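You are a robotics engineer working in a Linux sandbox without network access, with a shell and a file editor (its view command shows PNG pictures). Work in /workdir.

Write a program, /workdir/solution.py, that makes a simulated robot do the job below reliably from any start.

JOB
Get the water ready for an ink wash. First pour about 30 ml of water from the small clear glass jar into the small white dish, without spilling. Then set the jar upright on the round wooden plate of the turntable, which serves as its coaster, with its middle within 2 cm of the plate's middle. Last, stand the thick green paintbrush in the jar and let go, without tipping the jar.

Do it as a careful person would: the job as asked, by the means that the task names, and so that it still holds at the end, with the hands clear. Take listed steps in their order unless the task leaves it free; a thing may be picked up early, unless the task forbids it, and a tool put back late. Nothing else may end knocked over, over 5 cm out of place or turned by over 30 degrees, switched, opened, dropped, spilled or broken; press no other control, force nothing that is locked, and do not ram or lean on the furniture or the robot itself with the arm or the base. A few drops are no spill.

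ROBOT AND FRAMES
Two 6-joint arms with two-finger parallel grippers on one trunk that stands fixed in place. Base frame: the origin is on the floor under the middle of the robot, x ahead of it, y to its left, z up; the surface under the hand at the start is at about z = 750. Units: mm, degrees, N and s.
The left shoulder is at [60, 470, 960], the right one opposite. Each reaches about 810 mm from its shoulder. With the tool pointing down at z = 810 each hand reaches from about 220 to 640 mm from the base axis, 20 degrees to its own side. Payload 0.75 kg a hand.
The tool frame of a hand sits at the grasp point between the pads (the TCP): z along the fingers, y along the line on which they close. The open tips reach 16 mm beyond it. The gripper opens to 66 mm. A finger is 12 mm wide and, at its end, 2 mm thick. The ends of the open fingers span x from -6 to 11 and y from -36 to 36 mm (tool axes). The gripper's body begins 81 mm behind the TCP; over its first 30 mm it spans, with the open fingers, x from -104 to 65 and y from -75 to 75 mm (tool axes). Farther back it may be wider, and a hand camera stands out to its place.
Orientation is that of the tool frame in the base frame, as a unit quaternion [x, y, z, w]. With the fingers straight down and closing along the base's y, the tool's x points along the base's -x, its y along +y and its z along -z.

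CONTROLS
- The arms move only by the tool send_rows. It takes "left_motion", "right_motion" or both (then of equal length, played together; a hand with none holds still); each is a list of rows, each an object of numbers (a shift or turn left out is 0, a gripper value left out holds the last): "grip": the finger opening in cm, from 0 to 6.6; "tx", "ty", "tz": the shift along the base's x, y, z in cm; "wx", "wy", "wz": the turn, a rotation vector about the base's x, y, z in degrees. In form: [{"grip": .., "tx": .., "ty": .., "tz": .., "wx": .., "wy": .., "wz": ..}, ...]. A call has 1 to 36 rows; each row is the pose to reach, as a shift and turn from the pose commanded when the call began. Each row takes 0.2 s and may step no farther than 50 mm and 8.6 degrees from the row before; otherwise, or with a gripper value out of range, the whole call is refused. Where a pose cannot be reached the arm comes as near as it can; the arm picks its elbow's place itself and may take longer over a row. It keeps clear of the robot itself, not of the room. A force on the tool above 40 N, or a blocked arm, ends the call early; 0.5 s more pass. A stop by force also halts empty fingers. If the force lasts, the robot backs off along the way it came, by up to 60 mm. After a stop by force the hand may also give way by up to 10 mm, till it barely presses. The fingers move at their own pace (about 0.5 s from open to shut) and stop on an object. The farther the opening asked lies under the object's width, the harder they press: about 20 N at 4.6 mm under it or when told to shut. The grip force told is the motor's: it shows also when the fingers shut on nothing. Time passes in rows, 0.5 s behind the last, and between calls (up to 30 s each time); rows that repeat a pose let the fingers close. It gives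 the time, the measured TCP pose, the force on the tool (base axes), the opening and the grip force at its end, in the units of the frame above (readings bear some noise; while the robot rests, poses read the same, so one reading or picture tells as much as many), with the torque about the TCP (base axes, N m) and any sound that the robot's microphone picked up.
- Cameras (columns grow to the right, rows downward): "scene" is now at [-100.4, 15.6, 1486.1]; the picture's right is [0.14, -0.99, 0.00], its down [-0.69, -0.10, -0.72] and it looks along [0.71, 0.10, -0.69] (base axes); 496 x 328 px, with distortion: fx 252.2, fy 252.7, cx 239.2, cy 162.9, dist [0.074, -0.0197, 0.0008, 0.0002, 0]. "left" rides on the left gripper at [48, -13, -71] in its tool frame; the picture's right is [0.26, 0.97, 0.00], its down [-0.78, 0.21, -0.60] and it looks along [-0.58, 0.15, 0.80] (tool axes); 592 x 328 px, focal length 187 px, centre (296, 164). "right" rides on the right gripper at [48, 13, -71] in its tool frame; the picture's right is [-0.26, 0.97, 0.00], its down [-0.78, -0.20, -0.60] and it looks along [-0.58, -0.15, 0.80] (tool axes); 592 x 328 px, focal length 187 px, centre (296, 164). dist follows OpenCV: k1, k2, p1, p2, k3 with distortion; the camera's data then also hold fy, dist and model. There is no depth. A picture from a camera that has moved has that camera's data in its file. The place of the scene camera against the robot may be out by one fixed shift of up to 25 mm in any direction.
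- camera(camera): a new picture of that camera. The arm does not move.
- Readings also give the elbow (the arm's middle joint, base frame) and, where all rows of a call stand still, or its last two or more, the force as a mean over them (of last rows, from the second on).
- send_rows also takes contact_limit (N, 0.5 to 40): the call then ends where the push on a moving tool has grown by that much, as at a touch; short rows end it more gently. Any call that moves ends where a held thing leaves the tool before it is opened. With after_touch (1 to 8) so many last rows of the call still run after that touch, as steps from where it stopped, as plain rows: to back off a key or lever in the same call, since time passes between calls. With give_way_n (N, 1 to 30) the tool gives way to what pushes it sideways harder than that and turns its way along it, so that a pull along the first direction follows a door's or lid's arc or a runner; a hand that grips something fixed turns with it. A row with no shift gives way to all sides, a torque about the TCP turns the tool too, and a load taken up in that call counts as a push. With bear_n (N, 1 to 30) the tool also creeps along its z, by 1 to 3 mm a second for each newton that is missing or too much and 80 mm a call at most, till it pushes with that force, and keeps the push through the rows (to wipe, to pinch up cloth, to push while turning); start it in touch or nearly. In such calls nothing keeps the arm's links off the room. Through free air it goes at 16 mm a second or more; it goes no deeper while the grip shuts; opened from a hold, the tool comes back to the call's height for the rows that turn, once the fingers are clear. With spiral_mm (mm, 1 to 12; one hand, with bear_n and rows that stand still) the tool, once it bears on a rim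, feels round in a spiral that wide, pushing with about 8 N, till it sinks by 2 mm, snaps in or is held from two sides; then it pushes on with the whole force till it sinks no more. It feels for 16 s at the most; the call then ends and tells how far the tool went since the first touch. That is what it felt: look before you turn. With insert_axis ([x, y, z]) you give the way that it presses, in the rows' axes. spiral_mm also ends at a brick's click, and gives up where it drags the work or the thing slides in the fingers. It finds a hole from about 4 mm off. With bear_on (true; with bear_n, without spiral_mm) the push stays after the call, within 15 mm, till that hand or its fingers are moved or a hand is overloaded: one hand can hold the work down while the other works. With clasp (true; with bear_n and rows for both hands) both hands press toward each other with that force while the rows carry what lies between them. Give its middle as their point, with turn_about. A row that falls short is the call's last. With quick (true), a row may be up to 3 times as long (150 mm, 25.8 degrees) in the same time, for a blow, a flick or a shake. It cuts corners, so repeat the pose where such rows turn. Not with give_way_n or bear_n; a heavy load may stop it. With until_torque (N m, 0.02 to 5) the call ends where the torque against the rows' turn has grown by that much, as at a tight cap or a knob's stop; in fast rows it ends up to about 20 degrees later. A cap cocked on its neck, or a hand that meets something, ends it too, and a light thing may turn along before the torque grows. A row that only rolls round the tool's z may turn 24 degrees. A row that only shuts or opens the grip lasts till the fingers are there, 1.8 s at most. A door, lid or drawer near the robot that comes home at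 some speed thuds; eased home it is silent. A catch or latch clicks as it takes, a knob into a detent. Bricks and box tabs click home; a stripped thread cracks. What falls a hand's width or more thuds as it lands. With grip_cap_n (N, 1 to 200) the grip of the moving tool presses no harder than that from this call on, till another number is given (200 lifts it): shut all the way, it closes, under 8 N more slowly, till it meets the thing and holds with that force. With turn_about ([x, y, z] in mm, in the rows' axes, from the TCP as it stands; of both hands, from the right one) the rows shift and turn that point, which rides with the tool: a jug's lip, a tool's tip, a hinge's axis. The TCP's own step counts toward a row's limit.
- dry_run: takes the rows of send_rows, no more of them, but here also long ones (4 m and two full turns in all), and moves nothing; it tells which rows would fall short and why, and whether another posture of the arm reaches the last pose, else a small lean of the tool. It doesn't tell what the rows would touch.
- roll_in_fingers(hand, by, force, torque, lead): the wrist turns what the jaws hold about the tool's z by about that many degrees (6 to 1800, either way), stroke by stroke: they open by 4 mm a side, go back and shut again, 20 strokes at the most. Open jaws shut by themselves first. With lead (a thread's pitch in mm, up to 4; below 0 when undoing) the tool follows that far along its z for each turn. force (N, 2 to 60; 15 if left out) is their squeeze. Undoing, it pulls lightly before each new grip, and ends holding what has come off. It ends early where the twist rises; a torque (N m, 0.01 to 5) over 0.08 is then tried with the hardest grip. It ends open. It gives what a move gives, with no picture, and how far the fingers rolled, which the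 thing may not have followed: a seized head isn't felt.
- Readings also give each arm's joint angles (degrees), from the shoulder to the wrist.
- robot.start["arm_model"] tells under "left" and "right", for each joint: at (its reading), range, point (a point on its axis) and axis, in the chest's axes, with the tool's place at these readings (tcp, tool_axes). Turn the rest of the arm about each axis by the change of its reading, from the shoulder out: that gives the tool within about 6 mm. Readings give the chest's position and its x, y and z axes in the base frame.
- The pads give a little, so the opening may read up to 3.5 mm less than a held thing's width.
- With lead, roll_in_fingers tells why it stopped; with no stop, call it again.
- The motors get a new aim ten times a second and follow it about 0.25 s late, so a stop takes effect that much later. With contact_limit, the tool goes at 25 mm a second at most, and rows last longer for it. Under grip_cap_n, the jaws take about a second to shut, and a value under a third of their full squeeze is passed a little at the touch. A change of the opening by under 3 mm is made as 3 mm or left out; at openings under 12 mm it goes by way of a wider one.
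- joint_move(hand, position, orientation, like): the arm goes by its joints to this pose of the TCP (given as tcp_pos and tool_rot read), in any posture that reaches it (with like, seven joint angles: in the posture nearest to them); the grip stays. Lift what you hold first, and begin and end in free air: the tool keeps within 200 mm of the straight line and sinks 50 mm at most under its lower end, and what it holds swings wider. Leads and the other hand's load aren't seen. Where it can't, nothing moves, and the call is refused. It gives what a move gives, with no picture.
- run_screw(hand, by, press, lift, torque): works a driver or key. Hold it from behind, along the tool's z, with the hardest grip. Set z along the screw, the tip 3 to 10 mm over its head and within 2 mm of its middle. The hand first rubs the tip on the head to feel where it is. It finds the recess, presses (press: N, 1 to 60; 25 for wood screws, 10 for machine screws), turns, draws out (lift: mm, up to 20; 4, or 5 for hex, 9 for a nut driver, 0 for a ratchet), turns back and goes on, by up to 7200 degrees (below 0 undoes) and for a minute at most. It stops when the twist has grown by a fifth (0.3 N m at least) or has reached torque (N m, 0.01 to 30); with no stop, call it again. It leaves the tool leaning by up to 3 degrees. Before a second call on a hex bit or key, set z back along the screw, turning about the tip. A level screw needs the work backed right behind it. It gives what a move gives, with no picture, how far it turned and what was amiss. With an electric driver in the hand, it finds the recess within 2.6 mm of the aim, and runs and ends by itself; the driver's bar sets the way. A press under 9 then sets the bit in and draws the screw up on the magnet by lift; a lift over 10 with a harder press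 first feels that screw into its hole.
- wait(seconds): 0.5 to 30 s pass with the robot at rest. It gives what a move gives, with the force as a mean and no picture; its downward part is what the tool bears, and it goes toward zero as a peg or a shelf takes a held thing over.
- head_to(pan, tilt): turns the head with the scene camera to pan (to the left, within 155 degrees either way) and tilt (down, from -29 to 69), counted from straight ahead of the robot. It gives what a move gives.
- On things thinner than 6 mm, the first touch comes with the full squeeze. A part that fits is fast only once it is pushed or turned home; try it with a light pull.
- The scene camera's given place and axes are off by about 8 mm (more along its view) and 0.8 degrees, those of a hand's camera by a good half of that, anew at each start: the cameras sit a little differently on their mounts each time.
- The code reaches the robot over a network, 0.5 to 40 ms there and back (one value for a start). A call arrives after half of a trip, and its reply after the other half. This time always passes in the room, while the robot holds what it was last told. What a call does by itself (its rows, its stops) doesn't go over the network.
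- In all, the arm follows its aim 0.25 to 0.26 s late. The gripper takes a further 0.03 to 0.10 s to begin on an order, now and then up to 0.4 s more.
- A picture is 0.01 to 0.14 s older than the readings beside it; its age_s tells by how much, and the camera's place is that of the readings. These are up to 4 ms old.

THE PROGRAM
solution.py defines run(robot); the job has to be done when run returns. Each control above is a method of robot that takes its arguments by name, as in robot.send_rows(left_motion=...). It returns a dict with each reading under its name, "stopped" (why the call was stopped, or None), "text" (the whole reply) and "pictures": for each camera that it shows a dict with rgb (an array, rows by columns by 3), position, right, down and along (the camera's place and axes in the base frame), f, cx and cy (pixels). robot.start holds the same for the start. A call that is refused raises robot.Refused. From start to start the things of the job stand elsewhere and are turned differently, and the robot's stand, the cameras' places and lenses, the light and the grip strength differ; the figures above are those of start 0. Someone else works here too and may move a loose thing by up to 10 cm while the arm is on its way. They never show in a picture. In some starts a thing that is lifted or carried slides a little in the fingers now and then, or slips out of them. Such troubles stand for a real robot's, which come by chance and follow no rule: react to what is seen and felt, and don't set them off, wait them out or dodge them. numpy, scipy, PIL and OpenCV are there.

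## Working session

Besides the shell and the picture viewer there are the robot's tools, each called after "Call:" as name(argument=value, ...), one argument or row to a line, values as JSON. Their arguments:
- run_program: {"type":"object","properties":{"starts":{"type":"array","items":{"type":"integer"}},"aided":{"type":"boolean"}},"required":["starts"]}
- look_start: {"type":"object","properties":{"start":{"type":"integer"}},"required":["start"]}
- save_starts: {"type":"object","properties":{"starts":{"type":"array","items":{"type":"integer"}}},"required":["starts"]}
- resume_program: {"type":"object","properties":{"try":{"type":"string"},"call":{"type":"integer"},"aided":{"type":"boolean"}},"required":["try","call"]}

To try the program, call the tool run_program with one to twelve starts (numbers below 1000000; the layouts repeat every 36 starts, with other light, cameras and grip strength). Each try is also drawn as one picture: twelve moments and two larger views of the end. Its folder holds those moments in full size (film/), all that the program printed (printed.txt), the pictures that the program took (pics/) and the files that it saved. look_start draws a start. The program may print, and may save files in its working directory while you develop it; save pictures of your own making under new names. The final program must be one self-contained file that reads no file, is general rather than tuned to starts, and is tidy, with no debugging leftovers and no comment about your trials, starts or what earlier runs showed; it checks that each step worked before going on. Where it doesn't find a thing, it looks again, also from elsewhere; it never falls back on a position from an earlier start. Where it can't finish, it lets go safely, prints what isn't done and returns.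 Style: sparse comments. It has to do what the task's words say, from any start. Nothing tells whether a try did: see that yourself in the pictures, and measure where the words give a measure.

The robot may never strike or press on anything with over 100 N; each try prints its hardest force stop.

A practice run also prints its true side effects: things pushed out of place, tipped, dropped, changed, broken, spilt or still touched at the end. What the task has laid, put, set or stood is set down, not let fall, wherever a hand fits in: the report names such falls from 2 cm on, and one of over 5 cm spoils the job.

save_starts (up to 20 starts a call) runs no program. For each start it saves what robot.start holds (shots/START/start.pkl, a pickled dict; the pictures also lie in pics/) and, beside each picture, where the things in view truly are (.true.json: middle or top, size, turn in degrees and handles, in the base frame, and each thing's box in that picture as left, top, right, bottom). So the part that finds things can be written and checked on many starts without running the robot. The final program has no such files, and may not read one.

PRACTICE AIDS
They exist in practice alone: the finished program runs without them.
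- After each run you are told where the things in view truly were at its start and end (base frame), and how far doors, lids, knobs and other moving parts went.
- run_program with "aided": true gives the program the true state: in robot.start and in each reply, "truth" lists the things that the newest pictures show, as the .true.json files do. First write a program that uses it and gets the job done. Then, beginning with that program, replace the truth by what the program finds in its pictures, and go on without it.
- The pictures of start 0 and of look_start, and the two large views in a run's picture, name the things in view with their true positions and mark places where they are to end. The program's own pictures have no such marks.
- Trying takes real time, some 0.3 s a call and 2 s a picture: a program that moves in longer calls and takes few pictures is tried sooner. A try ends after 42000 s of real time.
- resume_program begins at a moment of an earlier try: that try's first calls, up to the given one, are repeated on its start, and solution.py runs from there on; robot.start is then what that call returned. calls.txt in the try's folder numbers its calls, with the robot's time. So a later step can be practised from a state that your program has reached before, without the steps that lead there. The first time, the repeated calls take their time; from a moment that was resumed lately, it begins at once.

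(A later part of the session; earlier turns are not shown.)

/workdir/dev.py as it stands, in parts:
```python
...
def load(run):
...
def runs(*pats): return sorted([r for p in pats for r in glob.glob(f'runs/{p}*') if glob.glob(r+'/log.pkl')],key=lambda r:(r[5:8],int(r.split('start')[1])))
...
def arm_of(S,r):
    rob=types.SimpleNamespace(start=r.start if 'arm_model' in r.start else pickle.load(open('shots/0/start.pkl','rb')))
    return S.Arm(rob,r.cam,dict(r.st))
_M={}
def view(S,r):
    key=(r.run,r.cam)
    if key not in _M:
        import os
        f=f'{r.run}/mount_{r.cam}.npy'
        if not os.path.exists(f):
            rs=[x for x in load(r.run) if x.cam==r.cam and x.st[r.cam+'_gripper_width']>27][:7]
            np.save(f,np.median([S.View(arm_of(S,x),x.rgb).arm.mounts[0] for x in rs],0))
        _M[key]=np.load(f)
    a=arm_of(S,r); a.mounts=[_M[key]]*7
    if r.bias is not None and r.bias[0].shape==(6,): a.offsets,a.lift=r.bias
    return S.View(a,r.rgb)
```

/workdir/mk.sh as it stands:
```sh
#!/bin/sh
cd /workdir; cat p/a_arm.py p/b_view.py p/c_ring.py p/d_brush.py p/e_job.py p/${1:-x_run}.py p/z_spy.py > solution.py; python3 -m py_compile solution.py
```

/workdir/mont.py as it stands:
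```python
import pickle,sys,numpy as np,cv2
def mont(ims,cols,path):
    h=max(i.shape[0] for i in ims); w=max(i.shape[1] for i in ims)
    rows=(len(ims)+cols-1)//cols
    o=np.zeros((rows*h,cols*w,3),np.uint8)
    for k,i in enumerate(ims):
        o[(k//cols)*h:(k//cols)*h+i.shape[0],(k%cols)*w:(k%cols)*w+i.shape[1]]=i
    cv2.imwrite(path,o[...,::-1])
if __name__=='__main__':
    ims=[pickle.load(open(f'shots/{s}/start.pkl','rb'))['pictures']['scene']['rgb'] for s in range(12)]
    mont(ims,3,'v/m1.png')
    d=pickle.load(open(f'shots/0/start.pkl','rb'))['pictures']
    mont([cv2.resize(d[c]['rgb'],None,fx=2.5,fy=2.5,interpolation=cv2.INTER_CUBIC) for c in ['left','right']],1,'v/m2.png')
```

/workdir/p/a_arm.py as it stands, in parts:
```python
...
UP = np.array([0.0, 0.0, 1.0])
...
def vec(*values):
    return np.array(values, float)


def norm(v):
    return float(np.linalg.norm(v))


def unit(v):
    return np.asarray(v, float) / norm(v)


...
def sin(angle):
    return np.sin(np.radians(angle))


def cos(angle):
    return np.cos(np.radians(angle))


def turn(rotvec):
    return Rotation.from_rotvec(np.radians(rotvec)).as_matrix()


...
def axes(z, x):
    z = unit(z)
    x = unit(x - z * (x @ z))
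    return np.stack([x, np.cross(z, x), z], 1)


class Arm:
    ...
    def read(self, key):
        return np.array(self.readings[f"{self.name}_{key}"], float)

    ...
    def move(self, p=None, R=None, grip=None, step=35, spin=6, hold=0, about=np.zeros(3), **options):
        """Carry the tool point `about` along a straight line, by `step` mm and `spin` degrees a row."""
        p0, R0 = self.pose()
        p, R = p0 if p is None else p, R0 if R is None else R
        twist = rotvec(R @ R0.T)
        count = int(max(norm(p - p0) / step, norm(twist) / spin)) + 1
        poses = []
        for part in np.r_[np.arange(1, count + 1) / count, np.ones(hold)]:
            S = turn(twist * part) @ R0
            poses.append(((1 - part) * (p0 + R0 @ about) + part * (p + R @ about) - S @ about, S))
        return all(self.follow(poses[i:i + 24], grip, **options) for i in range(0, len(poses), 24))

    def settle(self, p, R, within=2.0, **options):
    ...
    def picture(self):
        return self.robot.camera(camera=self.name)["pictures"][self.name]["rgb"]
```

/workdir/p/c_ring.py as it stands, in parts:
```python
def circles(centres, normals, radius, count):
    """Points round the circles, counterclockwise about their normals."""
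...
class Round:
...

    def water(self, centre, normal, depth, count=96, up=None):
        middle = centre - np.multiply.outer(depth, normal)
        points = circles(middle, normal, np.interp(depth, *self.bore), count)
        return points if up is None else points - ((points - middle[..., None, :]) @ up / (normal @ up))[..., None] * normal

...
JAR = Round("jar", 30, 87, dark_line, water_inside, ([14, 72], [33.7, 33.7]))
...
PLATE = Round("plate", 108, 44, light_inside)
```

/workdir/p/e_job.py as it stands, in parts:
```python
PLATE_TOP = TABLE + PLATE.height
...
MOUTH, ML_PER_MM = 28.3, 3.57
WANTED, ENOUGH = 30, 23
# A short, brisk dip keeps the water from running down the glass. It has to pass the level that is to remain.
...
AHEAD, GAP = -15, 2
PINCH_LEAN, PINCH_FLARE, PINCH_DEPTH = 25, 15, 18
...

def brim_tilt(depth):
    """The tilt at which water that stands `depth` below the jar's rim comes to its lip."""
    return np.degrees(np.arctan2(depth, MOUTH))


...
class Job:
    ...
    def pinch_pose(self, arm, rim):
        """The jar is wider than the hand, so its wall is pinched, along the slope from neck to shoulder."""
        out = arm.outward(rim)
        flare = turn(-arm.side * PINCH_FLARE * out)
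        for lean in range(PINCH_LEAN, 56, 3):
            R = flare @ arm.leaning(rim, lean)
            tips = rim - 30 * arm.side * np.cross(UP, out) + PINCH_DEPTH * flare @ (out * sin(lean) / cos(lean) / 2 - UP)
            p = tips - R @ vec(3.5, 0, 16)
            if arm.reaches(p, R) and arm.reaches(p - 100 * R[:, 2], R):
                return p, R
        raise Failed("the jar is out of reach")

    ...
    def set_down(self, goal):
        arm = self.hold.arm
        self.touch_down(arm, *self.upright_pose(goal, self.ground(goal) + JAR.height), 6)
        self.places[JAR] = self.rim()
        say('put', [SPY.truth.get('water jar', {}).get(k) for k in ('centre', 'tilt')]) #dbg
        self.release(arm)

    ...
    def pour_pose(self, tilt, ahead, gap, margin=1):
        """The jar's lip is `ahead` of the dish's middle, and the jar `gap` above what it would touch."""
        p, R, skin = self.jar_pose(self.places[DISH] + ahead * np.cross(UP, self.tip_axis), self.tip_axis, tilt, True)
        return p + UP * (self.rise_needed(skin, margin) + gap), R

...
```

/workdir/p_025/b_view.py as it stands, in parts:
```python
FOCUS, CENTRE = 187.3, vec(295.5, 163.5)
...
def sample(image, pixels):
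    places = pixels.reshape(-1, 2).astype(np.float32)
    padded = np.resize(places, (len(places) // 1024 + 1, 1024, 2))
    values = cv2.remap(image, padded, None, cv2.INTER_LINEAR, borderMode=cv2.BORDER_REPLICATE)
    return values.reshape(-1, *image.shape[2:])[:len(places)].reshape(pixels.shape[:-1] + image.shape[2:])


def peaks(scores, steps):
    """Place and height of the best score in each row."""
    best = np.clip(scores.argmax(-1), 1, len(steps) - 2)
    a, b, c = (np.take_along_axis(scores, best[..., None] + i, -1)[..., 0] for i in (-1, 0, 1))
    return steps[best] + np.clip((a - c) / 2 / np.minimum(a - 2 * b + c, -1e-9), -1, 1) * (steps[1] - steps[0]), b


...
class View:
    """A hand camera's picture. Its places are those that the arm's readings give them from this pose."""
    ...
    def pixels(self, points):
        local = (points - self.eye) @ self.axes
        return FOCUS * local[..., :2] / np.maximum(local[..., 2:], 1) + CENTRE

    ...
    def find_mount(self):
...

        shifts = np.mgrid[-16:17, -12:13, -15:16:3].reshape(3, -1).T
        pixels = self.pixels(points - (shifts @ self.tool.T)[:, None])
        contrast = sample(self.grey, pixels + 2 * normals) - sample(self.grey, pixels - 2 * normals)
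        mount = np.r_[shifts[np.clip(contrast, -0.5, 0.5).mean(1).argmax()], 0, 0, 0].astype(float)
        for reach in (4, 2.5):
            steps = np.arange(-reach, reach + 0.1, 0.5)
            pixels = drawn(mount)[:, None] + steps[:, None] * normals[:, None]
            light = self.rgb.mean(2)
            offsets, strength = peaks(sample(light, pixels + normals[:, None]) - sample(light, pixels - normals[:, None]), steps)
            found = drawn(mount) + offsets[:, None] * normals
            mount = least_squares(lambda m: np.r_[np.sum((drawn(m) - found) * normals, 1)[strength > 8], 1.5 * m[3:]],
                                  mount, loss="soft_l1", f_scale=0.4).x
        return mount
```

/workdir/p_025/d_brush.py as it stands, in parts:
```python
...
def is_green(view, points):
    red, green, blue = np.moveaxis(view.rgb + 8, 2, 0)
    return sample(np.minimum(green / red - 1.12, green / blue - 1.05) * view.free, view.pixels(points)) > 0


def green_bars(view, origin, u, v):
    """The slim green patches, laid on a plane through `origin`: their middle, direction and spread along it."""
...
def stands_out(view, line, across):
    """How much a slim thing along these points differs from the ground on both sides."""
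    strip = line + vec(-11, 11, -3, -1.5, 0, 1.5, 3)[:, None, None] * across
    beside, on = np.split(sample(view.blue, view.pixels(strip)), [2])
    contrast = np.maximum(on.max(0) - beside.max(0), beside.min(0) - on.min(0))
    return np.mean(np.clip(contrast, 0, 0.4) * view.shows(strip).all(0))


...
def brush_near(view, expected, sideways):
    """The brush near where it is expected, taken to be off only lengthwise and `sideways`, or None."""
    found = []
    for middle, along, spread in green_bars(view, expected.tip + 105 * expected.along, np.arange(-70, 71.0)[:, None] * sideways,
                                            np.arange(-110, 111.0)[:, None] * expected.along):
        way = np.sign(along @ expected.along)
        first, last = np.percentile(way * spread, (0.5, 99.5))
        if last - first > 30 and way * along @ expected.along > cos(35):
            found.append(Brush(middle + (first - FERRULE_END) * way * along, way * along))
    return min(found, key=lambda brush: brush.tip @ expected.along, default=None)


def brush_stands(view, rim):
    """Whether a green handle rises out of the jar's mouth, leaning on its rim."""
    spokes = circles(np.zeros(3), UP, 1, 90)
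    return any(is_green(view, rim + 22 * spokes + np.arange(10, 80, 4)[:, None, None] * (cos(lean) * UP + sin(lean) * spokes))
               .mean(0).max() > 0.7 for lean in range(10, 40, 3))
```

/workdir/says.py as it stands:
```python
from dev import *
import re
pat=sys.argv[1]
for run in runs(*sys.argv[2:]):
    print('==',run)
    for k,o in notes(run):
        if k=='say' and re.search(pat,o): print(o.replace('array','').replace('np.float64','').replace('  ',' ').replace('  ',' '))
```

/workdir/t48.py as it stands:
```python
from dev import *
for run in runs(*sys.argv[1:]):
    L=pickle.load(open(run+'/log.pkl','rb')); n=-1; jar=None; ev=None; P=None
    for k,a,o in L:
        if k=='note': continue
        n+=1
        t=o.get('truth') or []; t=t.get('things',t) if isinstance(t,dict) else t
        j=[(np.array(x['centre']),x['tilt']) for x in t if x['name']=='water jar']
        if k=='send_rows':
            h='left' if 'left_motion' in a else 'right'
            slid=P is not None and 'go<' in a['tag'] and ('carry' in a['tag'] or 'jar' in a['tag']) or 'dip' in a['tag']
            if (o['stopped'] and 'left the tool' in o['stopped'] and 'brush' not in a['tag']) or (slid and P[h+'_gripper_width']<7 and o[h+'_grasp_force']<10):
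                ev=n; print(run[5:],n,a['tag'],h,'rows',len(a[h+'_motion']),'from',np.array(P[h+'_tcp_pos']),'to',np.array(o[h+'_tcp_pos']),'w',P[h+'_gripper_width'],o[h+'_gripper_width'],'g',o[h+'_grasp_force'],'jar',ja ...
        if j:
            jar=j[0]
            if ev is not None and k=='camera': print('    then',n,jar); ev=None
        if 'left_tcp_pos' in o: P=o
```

```bash
cd /workdir && cat > t51.py <<'E'
from dev import *
run=runs(sys.argv[1])[0]; lo,hi=int(sys.argv[2]),int(sys.argv[3])
L=pickle.load(open(run+'/log.pkl','rb')); n=-1
for k,a,o in L:
    if k=='note':
        if lo<=n<=hi and o.split('] ')[1].startswith(('down','plate','put')): print('   ',o[:150])
        continue
    n+=1
    if lo<=n<=hi and k=='send_rows':
        h='left' if 'left_motion' in a else 'right'
        t=o.get('truth') or []; t=t.get('things',t) if isinstance(t,dict) else t
        T={x['name']:x for x in t}; j=T.get('water jar',{})
        r=a[h+'_motion'][-1]
        print(n,a['tag'][:16],len(a[h+'_motion']),'cmd',np.array([r['tx'],r['ty'],r['tz']])*10,np.array([r['wx'],r['wy'],r['wz']]),'p',np.array(o[h+'_tcp_pos']),'q',np.array(o[h+'_joint angles']),'jar',j.get('centre'),j.get('tilt'),j.get('yaw'),T.get('turntable',{}).get('yaw'))
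E
python3 t51.py 028_start91 103 111; python3 t51.py 026_start85 91 99
```

```text
    [103] plate 0.50 [ 4.1 -1.1  0.9] [ 2.4 -0.1 37.3]
104 go<touch_down 2 cmd [  6.7   0.8 -28.1] [-0.7  1.3 -0.3] p [504.7 -34.5 896.2] q [ 38.3  39.    0.   70.5  29.4  42.1 -14.8] jar [517.0, -50.0, 854.0] 2 75.0 -90.0
105 go<touch_down 2 cmd [-0.8 -0.  -6.7] [-0.4  0.9  0.2] p [504.9 -33.8 890.2] q [ 38.3  39.9   0.   69.9  29.5  42.4 -14.8] jar [517.0, -49.0, 848.0] 2 75.0 -90.0
106 touch_down<set_d 3 cmd [ -2.9  -3.1 -11.2] [-0.5  0.5 -0.2] p [504.5 -35.  884.5] q [ 38.3  40.1   0.   70.7  29.9  41.6 -15.2] jar [516.0, -51.0, 842.0] 3 75.0 -90.0
107 touch_down<set_d 3 cmd [-0.1 -0.1 -4. ] [ 0. -0. -0.] p [504.8 -34.9 882.8] q [ 38.3  40.2   0.   70.9  30.3  41.1 -15.7] jar [517.0, -50.0, 840.0] 2 75.0 -90.0
108 touch_down<set_d 3 cmd [-0.1 -0.1 -4. ] [ 0. -0. -0.] p [505.5 -33.8 882.5] q [ 38.3  40.2   0.   71.   30.8  40.5 -16.3] jar [518.0, -49.0, 840.0] 2 75.0 -86.0
109 touch_down<set_d 3 cmd [-0.1 -0.1 -4. ] [ 0. -0. -0.] p [505.8 -32.9 882. ] q [ 38.3  40.2   0.   71.4  31.4  39.7 -17.3] jar [519.0, -47.0, 840.0] 2 75.0 -80.0
    [109] down [0.2 1.  2.8] 8.02
    [109] put [[519.0, -47.0, 840.0], 2]
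110 release<set_down 3 cmd [0. 0. 0.] [0. 0. 0.] p [505.6 -31.4 883.3] q [ 38.4  40.2   0.   71.3  31.5  39.6 -17.5] jar [518.0, -48.0, 839.0] 1 79.0 -75.0
111 release<set_down 7 cmd [-15.6 -39.8  79.9] [ 1.  -1.9  0.5] p [490.8 -73.4 933.4] q [ 35.6  29.7   0.   79.3  30.9  44.  -17.8] jar [518.0, -48.0, 839.0] 0 79.0 -75.0
91 go<touch_down 2 cmd [  7.2   4.7 -22.9] [-0.8  0.5 -0. ] p [451.8 -80.8 891.8] q [ 39.4  30.1   0.   83.3  21.2  46.5 -11.3] jar [469.0, -99.0, 853.0] 0 -56.0 -90.0
92 go<touch_down 1 cmd [-0.  -0.1 -3.9] [-0.1  0.2  0.1] p [454.1 -79.4 890.2] q [ 39.4  30.4   0.   83.3  21.5  45.6 -11.8] jar [472.0, -97.0, 851.0] 0 -56.0 -90.0
93 go<touch_down 1 cmd [-3.2 -3.2 -3.2] [-1.1  1.1  0.1] p [452.6 -80.8 888.2] q [ 39.4  30.5   0.   83.3  21.1  46.2 -11.5] jar [470.0, -99.0, 849.0] 1 -56.0 -90.0
94 touch_down<set_d 3 cmd [ -4.2  -2.4 -10.2] [-0.2  0.6  0.1] p [448.4 -83.4 879.2] q [ 39.3  31.    0.   84.1  21.4  46.2 -11.8] jar [465.0, -102.0, 840.0] 2 -56.0 -90.0
95 touch_down<set_d 3 cmd [-0.1 -0.  -4. ] [0. 0. 0.] p [449.2 -83.  878.2] q [ 39.3  31.    0.   84.4  21.7  45.4 -12.2] jar [466.0, -102.0, 840.0] 1 -57.0 -92.0
96 touch_down<set_d 3 cmd [-0.1 -0.  -4. ] [0. 0. 0.] p [450.2 -82.8 877.9] q [ 39.3  31.    0.   84.6  22.   44.8 -12.4] jar [467.0, -102.0, 839.0] 1 -57.0 -95.0
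97 touch_down<set_d 3 cmd [-0.1 -0.  -4. ] [0. 0. 0.] p [451.6 -82.6 877.8] q [ 39.2  31.    0.   84.8  22.3  44.2 -12.8] jar [469.0, -101.0, 839.0] 1 -57.0 -99.0
    [97] down [-0.  -2.   0.9] 9.22
    [97] put [[469.0, -101.0, 839.0], 1]
98 release<set_down 3 cmd [0. 0. 0.] [0. 0. 0.] p [451.9 -82.6 877.9] q [ 39.1  31.    0.   84.8  22.5  44.2 -12.8] jar [469.0, -102.0, 839.0] 0 -57.0 -100.0
99 release<set_down 7 cmd [ -9.  -32.9  83. ] [ 0.9 -1.6 -0.2] p [ 441.2 -114.8  934.8] q [ 36.9  22.1   0.   87.6  20.7  51.6 -12.2] jar [469.0, -102.0, 839.0] 0 -57.0 -100.0
```

```bash
cd /workdir && sed -i 's/self.ground(goal) + JAR.height), 6)/self.ground(goal) + JAR.height), 4.5)/' p/e_job.py && grep -n "JAR.height), 4.5" p/e_job.py && ./mk.sh
```

```text
273:        self.touch_down(arm, *self.upright_pose(goal, self.ground(goal) + JAR.height), 4.5)
```

Call:
run_program(
  starts=[89,100,101,102,103,104,105,106,107,108,109,110],
  aided=true,
)

```text
start 89: the program ran to its end; ended at 225 s after 137 calls; force stops 0; side effects: none; picture: runs/029_start89/film.png
truly, at the start (base frame, mm): water jar middle [377.0, 104.0, 794.0], turned -3.0 degrees; mixing dish middle [487.0, 263.0, 765.0], turned -43.0 degrees; turntable top [470.0, -50.0, 795.0], turned -90.0 degrees; ink brush middle [470.0, -200.0, 756.0], turned -90.0 degrees; turntable plate middle [470.0, -50.0, 788.0], turned to -0.0 degrees (shut 0.0, open 360.0)
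truly, at the end (base frame, mm): water jar middle [471.0, -50.0, 839.0], turned -23.0 degrees; mixing dish middle [487.0, 263.0, 765.0], turned -43.0 degrees; turntable top [470.0, -50.0, 795.0], turned -93.0 degrees; ink brush middle [476.0, -32.0, 880.0], turned -91.0 degrees
truly, parts that move: turntable plate turns from 0 (shut) to 360 (open) degrees: -0 at the start, -3.3 to -0 on the way, -3 at the end

start 100: the program ran to its end; ended at 225 s after 147 calls; force stops 0; side effects: none; picture: runs/029_start100/film.png
truly, at the start (base frame, mm): water jar middle [429.0, 172.0, 794.0], turned -57.0 degrees; mixing dish middle [583.0, 265.0, 765.0], turned -173.0 degrees; turntable top [520.0, -100.0, 795.0], turned -90.0 degrees; ink brush middle [520.0, -250.0, 756.0], turned -90.0 degrees; turntable plate middle [520.0, -100.0, 788.0], turned to -0.0 degrees (shut 0.0, open 360.0)
truly, at the end (base frame, mm): water jar middle [519.0, -97.0, 839.0], turned -87.0 degrees; mixing dish middle [583.0, 265.0, 765.0], turned -173.0 degrees; turntable top [520.0, -100.0, 795.0], turned -86.0 degrees; ink brush middle [527.0, -80.0, 880.0], turned -52.0 degrees
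truly, parts that move: turntable plate turns from 0 (shut) to 360 (open) degrees: -0 at the start, -0 to 4.6 on the way, 4.4 at the end

start 101: the program ran to its end; ended at 217 s after 137 calls; force stops 0; side effects: none; picture: runs/029_start101/film.png
truly, at the start (base frame, mm): water jar middle [570.0, 94.0, 794.0], turned -25.0 degrees; mixing dish middle [542.0, 245.0, 765.0], turned -26.0 degrees; turntable top [520.0, -50.0, 795.0], turned -90.0 degrees; ink brush middle [520.0, -200.0, 756.0], turned -90.0 degrees; turntable plate middle [520.0, -50.0, 788.0], turned to -0.0 degrees (shut 0.0, open 360.0)
truly, at the end (base frame, mm): water jar middle [521.0, -50.0, 839.0], turned -57.0 degrees; mixing dish middle [542.0, 245.0, 765.0], turned -26.0 degrees; turntable top [520.0, -50.0, 795.0], turned -95.0 degrees; ink brush middle [527.0, -32.0, 880.0], turned -60.0 degrees
truly, parts that move: turntable plate turns from 0 (shut) to 360 (open) degrees: -0 at the start, -4.8 to -0 on the way, -4.8 at the end

start 102: the program ran to its end; ended at 216 s after 139 calls; force stops 0; side effects: none; picture: runs/029_start102/film.png
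truly, at the start (base frame, mm): water jar middle [435.0, 83.0, 794.0], turned -78.0 degrees; mixing dish middle [460.0, 202.0, 765.0], turned 178.0 degrees; turntable top [470.0, -100.0, 795.0], turned -90.0 degrees; ink brush middle [470.0, -250.0, 756.0], turned -90.0 degrees; turntable plate middle [470.0, -100.0, 788.0], turned to -0.0 degrees (shut 0.0, open 360.0)
truly, at the end (base frame, mm): water jar middle [469.0, -103.0, 839.0], turned -89.0 degrees; mixing dish middle [460.0, 202.0, 765.0], turned 178.0 degrees; turntable top [470.0, -100.0, 795.0], turned -92.0 degrees; ink brush middle [475.0, -85.0, 880.0], turned -76.0 degrees
truly, parts that move: turntable plate turns from 0 (shut) to 360 (open) degrees: -0 at the start, -2.4 to -0 on the way, -2.4 at the end

start 103: the program ran to its end; ended at 291 s after 195 calls; force stops 0; side effects: none; picture: runs/029_start103/film.png
truly, at the start (base frame, mm): water jar middle [470.0, 159.0, 794.0], turned -20.0 degrees; mixing dish middle [379.0, 284.0, 765.0], turned -23.0 degrees; turntable top [420.0, -50.0, 795.0], turned -90.0 degrees; ink brush middle [420.0, -200.0, 756.0], turned -90.0 degrees; turntable plate middle [420.0, -50.0, 788.0], turned to -0.0 degrees (shut 0.0, open 360.0)
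truly, at the end (base frame, mm): water jar middle [422.0, -51.0, 839.0], turned -51.0 degrees; mixing dish middle [379.0, 284.0, 765.0], turned -23.0 degrees; turntable top [420.0, -50.0, 795.0], turned -92.0 degrees; ink brush middle [422.0, -32.0, 880.0], turned -64.0 degrees
truly, parts that move: turntable plate turns from 0 (shut) to 360 (open) degrees: -0 at the start, -2.1 to -0 on the way, -2 at the end
   STOP 26 stopped in row 2 (left hand): the held thing left the tool; the commanded pose is now the measured one
recover 26 ['pour', 'dip', 'carry', 'go']
   STOP 139 stopped in row 4 (right hand): the held thing left the tool; the commanded pose is now the measured one
recover 139 ['place_brush', 'take_brush', 'go']

start 104: the program ran to its end; ended at 245 s after 170 calls; force stops 0; side effects: none; picture: runs/029_start104/film.png
truly, at the start (base frame, mm): water jar middle [436.0, 77.0, 794.0], turned 100.0 degrees; mixing dish middle [574.0, 304.0, 765.0], turned 38.0 degrees; turntable top [470.0, -150.0, 795.0], turned -90.0 degrees; ink brush middle [470.0, -300.0, 756.0], turned -90.0 degrees; turntable plate middle [470.0, -150.0, 788.0], turned to -0.0 degrees (shut 0.0, open 360.0)
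truly, at the end (base frame, mm): water jar middle [469.0, -149.0, 839.0], turned 85.0 degrees; mixing dish middle [574.0, 304.0, 765.0], turned 38.0 degrees; ink brush middle [476.0, -132.0, 880.0], turned -80.0 degrees; turntable plate middle [470.0, -150.0, 788.0], turned to -2.1 degrees (shut 0.0, open 360.0)
truly, parts that move: turntable plate turns from 0 (shut) to 360 (open) degrees: -0 at the start, -2.2 to -0 on the way, -2.1 at the end
   STOP 114 stopped in row 4 (right hand): the held thing left the tool; the commanded pose is now the measured one
recover 114 ['place_brush', 'take_brush', 'go']

start 105: the program ran to its end; ended at 217 s after 143 calls; force stops 0; side effects: none; picture: runs/029_start105/film.png
truly, at the start (base frame, mm): water jar middle [322.0, 125.0, 794.0], turned 87.0 degrees; mixing dish middle [431.0, 242.0, 765.0], turned -82.0 degrees; turntable top [420.0, -150.0, 795.0], turned -90.0 degrees; ink brush middle [420.0, -300.0, 756.0], turned -90.0 degrees; turntable plate middle [420.0, -150.0, 788.0], turned to -0.0 degrees (shut 0.0, open 360.0)
truly, at the end (base frame, mm): water jar middle [417.0, -150.0, 839.0], turned 76.0 degrees; mixing dish middle [431.0, 242.0, 765.0], turned -82.0 degrees; turntable top [420.0, -150.0, 795.0], turned -90.0 degrees; ink brush middle [421.0, -132.0, 880.0], turned -102.0 degrees; turntable plate middle [420.0, -150.0, 788.0], turned to -0.3 degrees (shut 0.0, open 360.0)
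truly, parts that move: turntable plate turns from 0 (shut) to 360 (open) degrees: -0 at the start, -1.2 to -0 on the way, -0.3 at the end

start 106: the program ran to its end; ended at 271 s after 182 calls; force stops 0; side effects: none; picture: runs/029_start106/film.png
truly, at the start (base frame, mm): water jar middle [375.0, 97.0, 794.0], turned 66.0 degrees; mixing dish middle [509.0, 245.0, 765.0], turned -88.0 degrees; turntable top [420.0, -150.0, 795.0], turned -90.0 degrees; ink brush middle [420.0, -300.0, 756.0], turned -90.0 degrees; turntable plate middle [420.0, -150.0, 788.0], turned to -0.0 degrees (shut 0.0, open 360.0)
truly, at the end (base frame, mm): water jar middle [416.0, -152.0, 839.0], turned 50.0 degrees; mixing dish middle [509.0, 245.0, 765.0], turned -88.0 degrees; turntable top [420.0, -150.0, 795.0], turned -93.0 degrees; ink brush middle [416.0, -171.0, 880.0], turned -117.0 degrees; turntable plate middle [420.0, -150.0, 788.0], turned to -2.5 degrees (shut 0.0, open 360.0)
truly, parts that move: turntable plate turns from 0 (shut) to 360 (open) degrees: -0 at the start, -4.3 to -0 on the way, -2.5 at the end
   STOP 117 stopped in row 4 (right hand): the held thing left the tool; the commanded pose is now the measured one
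recover 117 ['place_brush', 'go']

start 107: the program ran to its end; ended at 217 s after 140 calls; force stops 0; side effects: none; picture: runs/029_start107/film.png
truly, at the start (base frame, mm): water jar middle [374.0, 143.0, 794.0], turned -133.0 degrees; mixing dish middle [388.0, 323.0, 765.0], turned -150.0 degrees; turntable top [470.0, -100.0, 795.0], turned -90.0 degrees; ink brush middle [470.0, -250.0, 756.0], turned -90.0 degrees; turntable plate middle [470.0, -100.0, 788.0], turned to -0.0 degrees (shut 0.0, open 360.0)
truly, at the end (base frame, mm): water jar middle [468.0, -99.0, 839.0], turned -162.0 degrees; mixing dish middle [388.0, 323.0, 765.0], turned -150.0 degrees; turntable top [470.0, -100.0, 795.0], turned -90.0 degrees; ink brush middle [476.0, -82.0, 880.0], turned -49.0 degrees; turntable plate middle [470.0, -100.0, 788.0], turned to -0.1 degrees (shut 0.0, open 360.0)
truly, parts that move: turntable plate turns from 0 (shut) to 360 (open) degrees: -0 at the start, -0.1 to -0 on the way, -0.1 at the end

start 108: the program ran to its end; ended at 215 s after 140 calls; force stops 0; side effects: none; picture: runs/029_start108/film.png
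truly, at the start (base frame, mm): water jar middle [446.0, 110.0, 794.0], turned -104.0 degrees; mixing dish middle [560.0, 257.0, 765.0], turned -75.0 degrees; turntable top [470.0, -50.0, 795.0], turned -90.0 degrees; ink brush middle [470.0, -200.0, 756.0], turned -90.0 degrees; turntable plate middle [470.0, -50.0, 788.0], turned to -0.0 degrees (shut 0.0, open 360.0)
truly, at the end (base frame, mm): water jar middle [470.0, -49.0, 839.0], turned -128.0 degrees; mixing dish middle [560.0, 257.0, 765.0], turned -76.0 degrees; turntable top [470.0, -50.0, 795.0], turned -96.0 degrees; ink brush middle [472.0, -30.0, 880.0], turned -64.0 degrees
truly, parts that move: turntable plate turns from 0 (shut) to 360 (open) degrees: -0 at the start, -6.8 to -0 on the way, -6.1 at the end

start 109: the program ran to its end; ended at 455 s after 292 calls; force stops 0; side effects: none; picture: runs/029_start109/film.png
truly, at the start (base frame, mm): water jar middle [373.0, 127.0, 794.0], turned 153.0 degrees; mixing dish middle [558.0, 302.0, 765.0], turned -18.0 degrees; turntable top [470.0, -100.0, 795.0], turned -90.0 degrees; ink brush middle [470.0, -250.0, 756.0], turned -90.0 degrees; turntable plate middle [470.0, -100.0, 788.0], turned to -0.0 degrees (shut 0.0, open 360.0)
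truly, at the end (base frame, mm): water jar middle [470.0, -100.0, 839.0], turned 152.0 degrees; mixing dish middle [558.0, 302.0, 765.0], turned -18.0 degrees; turntable top [470.0, -100.0, 795.0], turned -93.0 degrees; ink brush middle [474.0, -82.0, 880.0], turned 164.0 degrees
truly, parts that move: turntable plate turns from 0 (shut) to 360 (open) degrees: -0 at the start, -3 to 0.4 on the way, -3 at the end
   STOP 124 stopped in row 4 (right hand): the held thing left the tool; the commanded pose is now the measured one
recover 124 ['place_jar', 'carry', 'go']
   STOP 180 stopped in row 15 (right hand): the held thing left the tool; the commanded pose is now the measured one
recover 180 ['place_brush', 'go']
   STOP 219 stopped in row 5 (right hand): the held thing left the tool; the commanded pose is now the measured one
recover 219 ['place_brush', 'go']

start 110: the program ran to its end; ended at 268 s after 167 calls; force stops 0; side effects: none; picture: runs/029_start110/film.png
truly, at the start (base frame, mm): water jar middle [408.0, 38.0, 794.0], turned 32.0 degrees; mixing dish middle [510.0, 286.0, 765.0], turned -79.0 degrees; turntable top [470.0, -100.0, 795.0], turned -90.0 degrees; ink brush middle [470.0, -250.0, 756.0], turned -90.0 degrees; turntable plate middle [470.0, -100.0, 788.0], turned to -0.0 degrees (shut 0.0, open 360.0)
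truly, at the end (base frame, mm): water jar middle [471.0, -98.0, 839.0], turned 11.0 degrees; mixing dish middle [510.0, 286.0, 765.0], turned -79.0 degrees; turntable top [470.0, -100.0, 795.0], turned -93.0 degrees; ink brush middle [472.0, -79.0, 880.0], turned -79.0 degrees
truly, parts that move: turntable plate turns from 0 (shut) to 360 (open) degrees: -0 at the start, -2.8 to -0 on the way, -2.8 at the end
   STOP 80 stopped in row 1 (right hand): the held thing left the tool; the commanded pose is now the measured one
recover 80 ['place_jar', 'carry', 'go']
```

```bash
cd /workdir && python3 says.py 'GAUGE' 029 | tr '\n' ' ' | sed 's/== runs.029_start//g'; echo; python3 says.py '\] (in|ready|GAUGE|RECOVER|brush|aside|width|hang|end|offset|low|put|slid)' 029_start109 | cut -c1-180; python3 t48.py 029
```

```text
89 [52] GAUGE 0.99 10.62 34.20 100 [57] GAUGE 1.00 12.07 28.42 101 [55] GAUGE 0.95 11.57 30.41 102 [55] GAUGE 1.00 11.80 29.49 103 [80] GAUGE 1.00 11.91 29.05 104 [55] GAUGE 1.00 11.28 31.53 105 [57] GAUGE 1.00 11.72 29.81 106 [56] GAUGE 1.00 11.62 30.18 107 [55] GAUGE 0.98 11.79 29.54 108 [54] GAUGE 1.00 11.02 32.60 109 [56] GAUGE 0.97 13.90 21.53 [100] GAUGE 1.00 11.15 32.06 110 [54] GAUGE 0.96 11.20 31.86 
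== runs/029_start109
[23] in 0.78 [ 3.3 0.7 -1.2] [ 0.2 -2.6 0. ] -0.68 [ 0. 0.6 -0.2 1. 0.6 -1.9]
[37] ready 46.00 46 brim 51.94 peak 62.13 depth 36.15 amount 30
[50] put [[407.0, 61.0, 795.0], 1]
[56] GAUGE 0.97 13.90 21.53
[68] in 0.93 [ 1.1 -0. 0.3] [ 0.1 -1.6 0. ] 0.25 [ 0. 0.7 -0.3 0.6 0.3 -0.3]
[81] ready 51.27 52 brim 57.23 peak 63.14 depth 43.97 amount 8.47
[94] put [[404.0, 63.0, 794.0], 0]
[100] GAUGE 1.00 11.15 32.06
[118] in 0.78 [-1.9 1.4 0.1] [ 0.3 -0.7 0. ] 0.23 [ 0. 0.3 0.2 -1.5 -1.7 -3.2]
[124] RECOVER [' File "solution.py", line 632, in go', ' raise Lost'] ['attempt', 'work', 'place_jar', 'carry', 'go']
[142] in 0.69 [-0.4 -1.2 3.1] [-0.4 -2.8 0. ] 0.01 [ 0. 0.3 0.3 -1.2 -1.8 -3.9]
[157] put [[471.0, -99.0, 839.0], 0]
[161] offset [3.2 3.4 0. ] [ 0. 0. 51.]
[163] brush (([ 475.6, -251.8, 757. ]), ([57.2, -3.8, 0. ])) [470.0, -250.0, 756.0]
[165] brush (([ 474.4, -249.7, 757. ]), ([57.2, -3.8, 0. ])) [470.0, -250.0, 756.0]
[167] brush (([ 473.4, -249.9, 757. ]), ([57.2, -3.8, 0. ])) [470.0, -250.0, 756.0]
[170] aside -2.42 [57.2 -3.7 0. ] [ 0.2 -1.7 -0.3]
[179] width 9.90
[180] RECOVER [' File "solution.py", line 632, in go', ' raise Lost'] ['attempt', 'work', 'place_brush', 'go']
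[193] end False [[450.0, -277.0, 756.0], 92, [744.0, 769.0]]
[196] brush None [450.0, -277.0, 756.0]
[198] brush (([ 455. , -274.1, 757. ]), ([-39.8, -41.2, -0. ])) [450.0, -277.0, 756.0]
[201] brush (([ 456.9, -278.8, 757. ]), ([-39.3, -41.7, -0. ])) [450.0, -277.0, 756.0]
[203] brush (([ 456. , -278.8, 757. ]), ([-39.1, -41.9, -0. ])) [450.0, -277.0, 756.0]
[208] aside -0.29 [-39. -42. -0.] [-2.5 1.8 -0.3]
[218] width 9.60
[219] RECOVER [' File "solution.py", line 632, in go', ' raise Lost'] ['attempt', 'work', 'place_brush', 'go']
[233] end False [[436.0, -275.0, 756.0], 92, [744.0, 769.0]]
[237] brush None [436.0, -275.0, 756.0]
[239] brush (([ 440.5, -271.6, 757. ]), ([-38. , -42.9, -0. ])) [436.0, -275.0, 756.0]
[242] brush (([ 442.6, -276.4, 757. ]), ([-37.3, -43.5, -0. ])) [436.0, -275.0, 756.0]
[244] brush (([ 441.7, -276.3, 757. ]), ([-37.2, -43.6, -0. ])) [436.0, -275.0, 756.0]
[249] aside -0.29 [-37. -43.8 -0. ] [-2.7 0.1 0.2]
[259] width 9.30
[270] hang [ 1.7 9.7 27.8] [ 2.2 8.6 56.6] miss [ -1.1 -7.4 -13. ] [[477.0, -78.0, 1005.0], 10, [910.0, 1100.0]] [470.0, -100.0, 839.0] [ 477. -100.7 880.1]
[277] hang [-0.4 -3.5 8.6] [ 2.3 10.6 56.3] miss [1. 6.3 6.1] [[475.0, -86.0, 987.0], 10, [891.0, 1082.0]] [470.0, -100.0, 839.0] [ 477. -100.7 880.1]
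[282] low [[473.0, -99.0, 893.0], 10, [797.0, 988.0]]
[288] end True [[474.0, -82.0, 880.0], 32, [795.0, 965.0]]
[291] offset [1.9 2.9 0. ] [ 0. 0. 51.]
029_start103 26 go<carry left rows 2 from [448.6 130.8 846.9] to [451.1 129.4 878.9] w 5.2 0.0 g 25.1 jar (array([469., 157., 805.]), 2) stopped in row 2  []
    then 31 (array([457., 131., 794.]), 0)
029_start109 124 go<carry right rows 4 from [381.2  78.9 853.1] to [383.1  80.  908.1] w 4.2 0.0 g 18.7 jar (array([403.,  64., 809.]), 1) stopped in row 4  []
    then 128 (array([376.,  93., 794.]), 0)
029_start110 78 go<carry right rows 4 from [371.3  67.2 849. ] to [374.3  68.2 898.9] w 4.3 5.9 g 0.1 jar (array([395.,  51., 809.]), 3)  []
    then 79 (array([375.,  74., 802.]), 15)
029_start110 80 go<carry right rows 6 from [374.3  68.2 898.9] to [376.3  67.1 907.2] w 5.9 0.0 g 15.5 jar (array([375.,  74., 802.]), 15) stopped in row 1  []
    then 84 (array([363.,  86., 794.]), 0)
```

```bash
cd /workdir && sed -i 's/^WANTED, ENOUGH = 30, 23/WANTED, ENOUGH = 30, 25/' p/e_job.py && cat > final.py <<'E'
import re,ast,builtins
parts=[''.join(l for l in open(f'p/{n}.py') if not l.rstrip().endswith('#dbg')).strip('\n') for n in 'a_arm b_view c_ring d_brush e_job x_run'.split()]
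s='\n\n\n'.join(parts)+'\n'
s=re.sub(r'\n{4,}','\n\n\n',s)
open('solution.py','w').write(s)
t=ast.parse(s)
defs={n.name for n in ast.walk(t) if isinstance(n,(ast.FunctionDef,ast.ClassDef))}|{n.id for n in ast.walk(t) if isinstance(n,ast.Name) and isinstance(n.ctx,ast.Store)}|{a.arg for a in ast.walk(t) if isinstance(a,ast.arg)}|{(a.asname or a.name) for n in ast.walk(t) if isinstance(n,(ast.Import,ast.ImportFrom)) for a in n.names}|{n.name for n in ast.walk(t) if isinstance(n,ast.ExceptHandler)}
used={n.id for n in ast.walk(t) if isinstance(n,ast.Name) and isinstance(n.ctx,ast.Load)}
attrs={n.attr for n in ast.walk(t) if isinstance(n,ast.Attribute) and isinstance(n.ctx,ast.Load)}
print('undefined',used-defs-set(dir(builtins)))
print('unused',defs-used-attrs)
print('unused attrs',{n.attr for n in ast.walk(t) if isinstance(n,ast.Attribute) and isinstance(n.ctx,ast.Store)}-attrs)
print(s.count('\n'),'lines')
for i,l in enumerate(s.split('\n'),1):
    if len(l)>120: print(i,len(l),l)
E
python3 final.py; grep -n "about\b" solution.py | head -20; grep -n "\*\*options\|contact_limit\|rgb=None\|rgb is None" solution.py
```

```text
undefined set()
unused {None, 'rays', 'run', '_', '__init__'}
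unused attrs set()
1123 lines
93 122         return self.read("tcp_pos") + p - p0 + self.lift, R @ R0.T @ Rotation.from_quat(self.read("tool_rot")).as_matrix()
262 124         in_front = (local[..., 0] > 12) & (np.linalg.norm(local, axis=-1) < 70) & (np.abs(pixels - CENTRE) < CENTRE).all(-1)
299 129             offsets, strength = peaks(sample(light, pixels + normals[:, None]) - sample(light, pixels - normals[:, None]), steps)
378 124         return points if up is None else points - ((points - middle[..., None, :]) @ up / (normal @ up))[..., None] * normal
390 136             return [circles(x[:3], normal, self.radius, 96)] + [self.water(x[:3], normal, d, up=UP if pinched else None) for d in x[6:]]
420 121         merit = scores(view, self.water_cue, self.water(sight.centre, sight.normal, depths, 64, UP if pinched else None))
487 128             first, last = (stands_out(view, end + way * beyond * along, np.cross(UP, along)) for end, way in zip(ends, (-1, 1)))
497 128     for middle, along, spread in green_bars(view, expected.tip + 105 * expected.along, np.arange(-70, 71.0)[:, None] * sideways,
509 126     return any(is_green(view, rim + 22 * spokes + np.arange(10, 80, 4)[:, None, None] * (cos(lean) * UP + sin(lean) * spokes))
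605 126         for (far, yaw), spot in product(((300, 0), (240, -30)), ([self.places[kind]] if kind in self.places else []) + sweep):
659 121             tips = rim - 30 * arm.side * np.cross(UP, out) + PINCH_DEPTH * flare @ (out * sin(lean) / cos(lean) / 2 - UP)
807 130         return [self.pour_pose(tilt, np.interp(tilt, (0, 28, 44), (-75, 0, AHEAD)), np.interp(tilt, (0, 28, 46), (30, 18, 8)), 12)
916 124             self.set_down(plate.centre if plate.seen > 0.3 and abs(plate.centre[2] - PLATE_TOP) < 6 else self.places[PLATE])
1024 135                 ferrule = np.linalg.lstsq(np.r_[normals, 0.3 * np.array(heights)], np.ravel(offsets * vec(1, 0.3), "F"), rcond=None)[0]
1025 131                 along = unit(np.linalg.lstsq(np.r_[normals, 0.1 * np.eye(3)], np.r_[np.zeros(len(normals)), along], rcond=None)[0])
160:    def move(self, p=None, R=None, grip=None, step=35, spin=6, hold=0, about=np.zeros(3), **options):
161:        """Carry the tool point `about` along a straight line, by `step` mm and `spin` degrees a row."""
169:            poses.append(((1 - part) * (p0 + R0 @ about) + part * (p + R @ about) - S @ about, S))
307:    """Points round the circles, counterclockwise about their normals."""
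408:        """The best sight near this one, among these shifts and these turns about the pivot."""
794:        """The jar tips about the arm's line to the dish, turned till the jar's bottom misses the plate."""
136:    def follow(self, poses, grip=None, **options):
154:        reply = self.robot.send_rows(**{f"{self.name}_motion": motion}, **options)
160:    def move(self, p=None, R=None, grip=None, step=35, spin=6, hold=0, about=np.zeros(3), **options):
170:        return all(self.follow(poses[i:i + 24], grip, **options) for i in range(0, len(poses), 24))
172:    def settle(self, p, R, within=2.0, **options):
175:            if not self.move(p, R, **options):
231:    def __init__(self, arm, rgb=None):
233:        self.rgb = (arm.picture() if rgb is None else rgb).astype(np.float32)
407:    def follow(self, view, centre, normal, shifts, pivot=np.zeros(3), turns=np.zeros((1, 3)), **options):
415:        return max((self.fit(view, c, n, normal, **options) for _, c, n in guesses[:3]), key=lambda s: s.seen)
624:    def go(self, arm, p, R, **options):
627:            if arm.settle(p, R, **options) and arm.width() > 1.5:
```

```bash
cd /workdir && cp -r p p_029 && python3 - <<'E'
def edit(f,*pairs):
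    s=open(f).read()
    for a,b in pairs:
        assert s.count(a)==1,(f,a,s.count(a))
        s=s.replace(a,b)
    open(f,'w').write(s)
edit('p/a_arm.py',
('''        return self.read("tcp_pos") + p - p0 + self.lift, R @ R0.T @ Rotation.from_quat(self.read("tool_rot")).as_matrix()
''','''        tool = Rotation.from_quat(self.read("tool_rot")).as_matrix()
        return self.read("tcp_pos") + p - p0 + self.lift, R @ R0.T @ tool
'''),
('def follow(self, poses, grip=None, **options):','def follow(self, poses, grip=None):'),
('motion}, **options)','motion})'),
('''    def move(self, p=None, R=None, grip=None, step=35, spin=6, hold=0, about=np.zeros(3), **options):
        """Carry the tool point `about` along a straight line, by `step` mm and `spin` degrees a row."""
''','''    def move(self, p=None, R=None, grip=None, step=35, spin=6, hold=0):
        """Go along a straight line, by `step` mm and `spin` degrees a row, and stay for `hold` rows."""
'''),
('''        poses = []
        for part in np.r_[np.arange(1, count + 1) / count, np.ones(hold)]:
            S = turn(twist * part) @ R0
            poses.append(((1 - part) * (p0 + R0 @ about) + part * (p + R @ about) - S @ about, S))
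        return all(self.follow(poses[i:i + 24], grip, **options) for i in range(0, len(poses), 24))
''','''        parts = np.r_[np.arange(1, count + 1) / count, np.ones(hold)]
        poses = [(p0 + part * (p - p0), turn(part * twist) @ R0) for part in parts]
        return all(self.follow(poses[i:i + 24], grip) for i in range(0, len(poses), 24))
'''))
edit('p/b_view.py',
('def __init__(self, arm, rgb=None):','def __init__(self, arm):'),
('(arm.picture() if rgb is None else rgb).astype','arm.picture().astype'),
('''        in_front = (local[..., 0] > 12) & (np.linalg.norm(local, axis=-1) < 70) & (np.abs(pixels - CENTRE) < CENTRE).all(-1)
        return in_front | (sample(self.free, pixels) > 0.5)

    def rays(self, pixels):
        return np.concatenate([(pixels - CENTRE) / FOCUS, np.ones_like(pixels[..., :1])], -1) @ self.axes.T
''','''        in_front = (local[..., 0] > 12) & (np.linalg.norm(local, axis=-1) < 70)
        return in_front & (np.abs(pixels - CENTRE) < CENTRE).all(-1) | (sample(self.free, pixels) > 0.5)
'''),
('''            light = self.rgb.mean(2)
            offsets, strength = peaks(sample(light, pixels + normals[:, None]) - sample(light, pixels - normals[:, None]), steps)
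''','''            outside, inside = (sample(self.rgb.mean(2), pixels + way * normals[:, None]) for way in (1, -1))
            offsets, strength = peaks(outside - inside, steps)
'''))
edit('p/c_ring.py',
('''    def water(self, centre, normal, depth, count=96, up=None):
''','''    def water(self, centre, normal, depth, count, level):
        """The water's edge: square to the thing's axis, or else `level`."""
'''),
('''        return points if up is None else points - ((points - middle[..., None, :]) @ up / (normal @ up))[..., None] * normal
''','''        return points - level * (points - middle[..., None, :])[..., 2:] * normal / normal[2]
'''),
('''            return [circles(x[:3], normal, self.radius, 96)] + [self.water(x[:3], normal, d, up=UP if pinched else None) for d in x[6:]]
''','''            rim = circles(x[:3], normal, self.radius, 96)
            return [rim] + [self.water(x[:3], normal, d, 96, pinched) for d in x[6:]]
'''),
('depths, 64, UP if pinched else None))','depths, 64, pinched))'))
edit('p/d_brush.py',
('''            first, last = (stands_out(view, end + way * beyond * along, np.cross(UP, along)) for end, way in zip(ends, (-1, 1)))
''','''            first, last = (stands_out(view, end + way * beyond * along, np.cross(UP, along))
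                           for end, way in zip(ends, (-1, 1)))
'''),
('''    found = []
    for middle, along, spread in green_bars(view, expected.tip + 105 * expected.along, np.arange(-70, 71.0)[:, None] * sideways,
                                            np.arange(-110, 111.0)[:, None] * expected.along):
''','''    found = []
    steps = np.outer(np.arange(-70, 71), sideways), np.outer(np.arange(-110, 111), expected.along)
    for middle, along, spread in green_bars(view, expected.tip + 105 * expected.along, *steps):
'''),
('''    spokes = circles(np.zeros(3), UP, 1, 90)
    return any(is_green(view, rim + 22 * spokes + np.arange(10, 80, 4)[:, None, None] * (cos(lean) * UP + sin(lean) * spokes))
               .mean(0).max() > 0.7 for lean in range(10, 40, 3))
''','''    spokes, steps = circles(np.zeros(3), UP, 1, 90), np.arange(10, 80, 4)[:, None, None]
    handles = (rim + 22 * spokes + steps * (cos(lean) * UP + sin(lean) * spokes) for lean in range(10, 40, 3))
    return any(is_green(view, handle).mean(0).max() > 0.7 for handle in handles)
'''))
edit('p/e_job.py',
('''        for (far, yaw), spot in product(((300, 0), (240, -30)), ([self.places[kind]] if kind in self.places else []) + sweep):
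''','''        last = [self.places[kind]] if kind in self.places else []
        for (far, yaw), spot in product(((300, 0), (240, -30)), last + sweep):
'''),
('''            tips = rim - 30 * arm.side * np.cross(UP, out) + PINCH_DEPTH * flare @ (out * sin(lean) / cos(lean) / 2 - UP)
            p = tips - R @ vec(3.5, 0, 16)
''','''            tips = wall + PINCH_DEPTH * flare @ (out * sin(lean) / cos(lean) / 2 - UP)
            p = tips - R @ vec(3.5, 0, 16)
'''),
('''        flare = turn(-arm.side * PINCH_FLARE * out)
''','''        wall, flare = rim - JAR.radius * arm.side * np.cross(UP, out), turn(-arm.side * PINCH_FLARE * out)
'''),
('''        return [self.pour_pose(tilt, np.interp(tilt, (0, 28, 44), (-75, 0, AHEAD)), np.interp(tilt, (0, 28, 46), (30, 18, 8)), 12)
                for tilt in np.linspace(first, last, int(abs(last - first) / 2.5) + 2)]
''','''        tilts = np.linspace(first, last, int(abs(last - first) / 2.5) + 2)
        aheads, gaps = np.interp(tilts, (0, 28, 44), (-75, 0, AHEAD)), np.interp(tilts, (0, 28, 46), (30, 18, 8))
        return [self.pour_pose(tilt, ahead, gap, 12) for tilt, ahead, gap in zip(tilts, aheads, gaps)]
'''),
('''            self.set_down(plate.centre if plate.seen > 0.3 and abs(plate.centre[2] - PLATE_TOP) < 6 else self.places[PLATE])
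''','''            shows = plate.seen > 0.3 and abs(plate.centre[2] - PLATE_TOP) < 6
            self.set_down(plate.centre if shows else self.places[PLATE])
'''),
('''                ferrule = np.linalg.lstsq(np.r_[normals, 0.3 * np.array(heights)], np.ravel(offsets * vec(1, 0.3), "F"), rcond=None)[0]
                along = unit(np.linalg.lstsq(np.r_[normals, 0.1 * np.eye(3)], np.r_[np.zeros(len(normals)), along], rcond=None)[0])
''','''                ferrule = solve(np.r_[normals, 0.3 * np.array(heights)], np.ravel(offsets * vec(1, 0.3), "F"))
                along = unit(solve(np.r_[normals, 0.1 * np.eye(3)], np.r_[np.zeros(len(normals)), along]))
'''),
('''def brim_tilt(depth):''','''def solve(matrix, values):
    return np.linalg.lstsq(matrix, values, rcond=None)[0]


def brim_tilt(depth):'''))
edit('dev.py',
('[S.View(arm_of(S,x),x.rgb).arm','[S.View(arm_of(S,x)).arm'),
('    return S.Arm(rob,r.cam,dict(r.st))','    a=S.Arm(rob,r.cam,dict(r.st)); a.picture=lambda:r.rgb\n    return a'),
('S.View(a,r.rgb)','S.View(a)'))
E
python3 final.py; grep -n "#" solution.py
```

```text
undefined set()
unused {None, '__init__', 'run', '_'}
unused attrs set()
1129 lines
67:    # How far friction holds each joint behind its command.
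82:        # What the camera has shown of the readings' errors: in each joint, and in height besides.
202:# A finger's two tip corners, a point on each of its long edges and its bulging root,
203:# in tool axes, with y counted from its inner face.
448:# The brush, measured from the tip of its bristles.
513:# Points on the jar's outside, from the middle of its rim, with z along its axis.
517:# A short, brisk dip keeps the water from running down the glass. It has to pass the level that is to remain.
556:# How the jar sits in a hand: the middle of its rim and its axis in tool axes, the fingers' opening, how well it showed.
575:    # Looking
593:            # The edges of the dish can pass for the jar's rim.
626:    # Moving with care
655:    # The jar
795:    # Pouring
895:    # The jar on the plate
925:    # The brush
956:        # The hand leans away from the plate, with the fingertips down at the table.
982:            # With no room for a finger beside the plate, the brush is first drawn away by one end.
1045:        # Turned aside from the forearm's line, where the wrist would lock.
1052:            # Taken the other way round, it is first turned back above the jar's height.
1073:    # When something has slipped or was moved
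```

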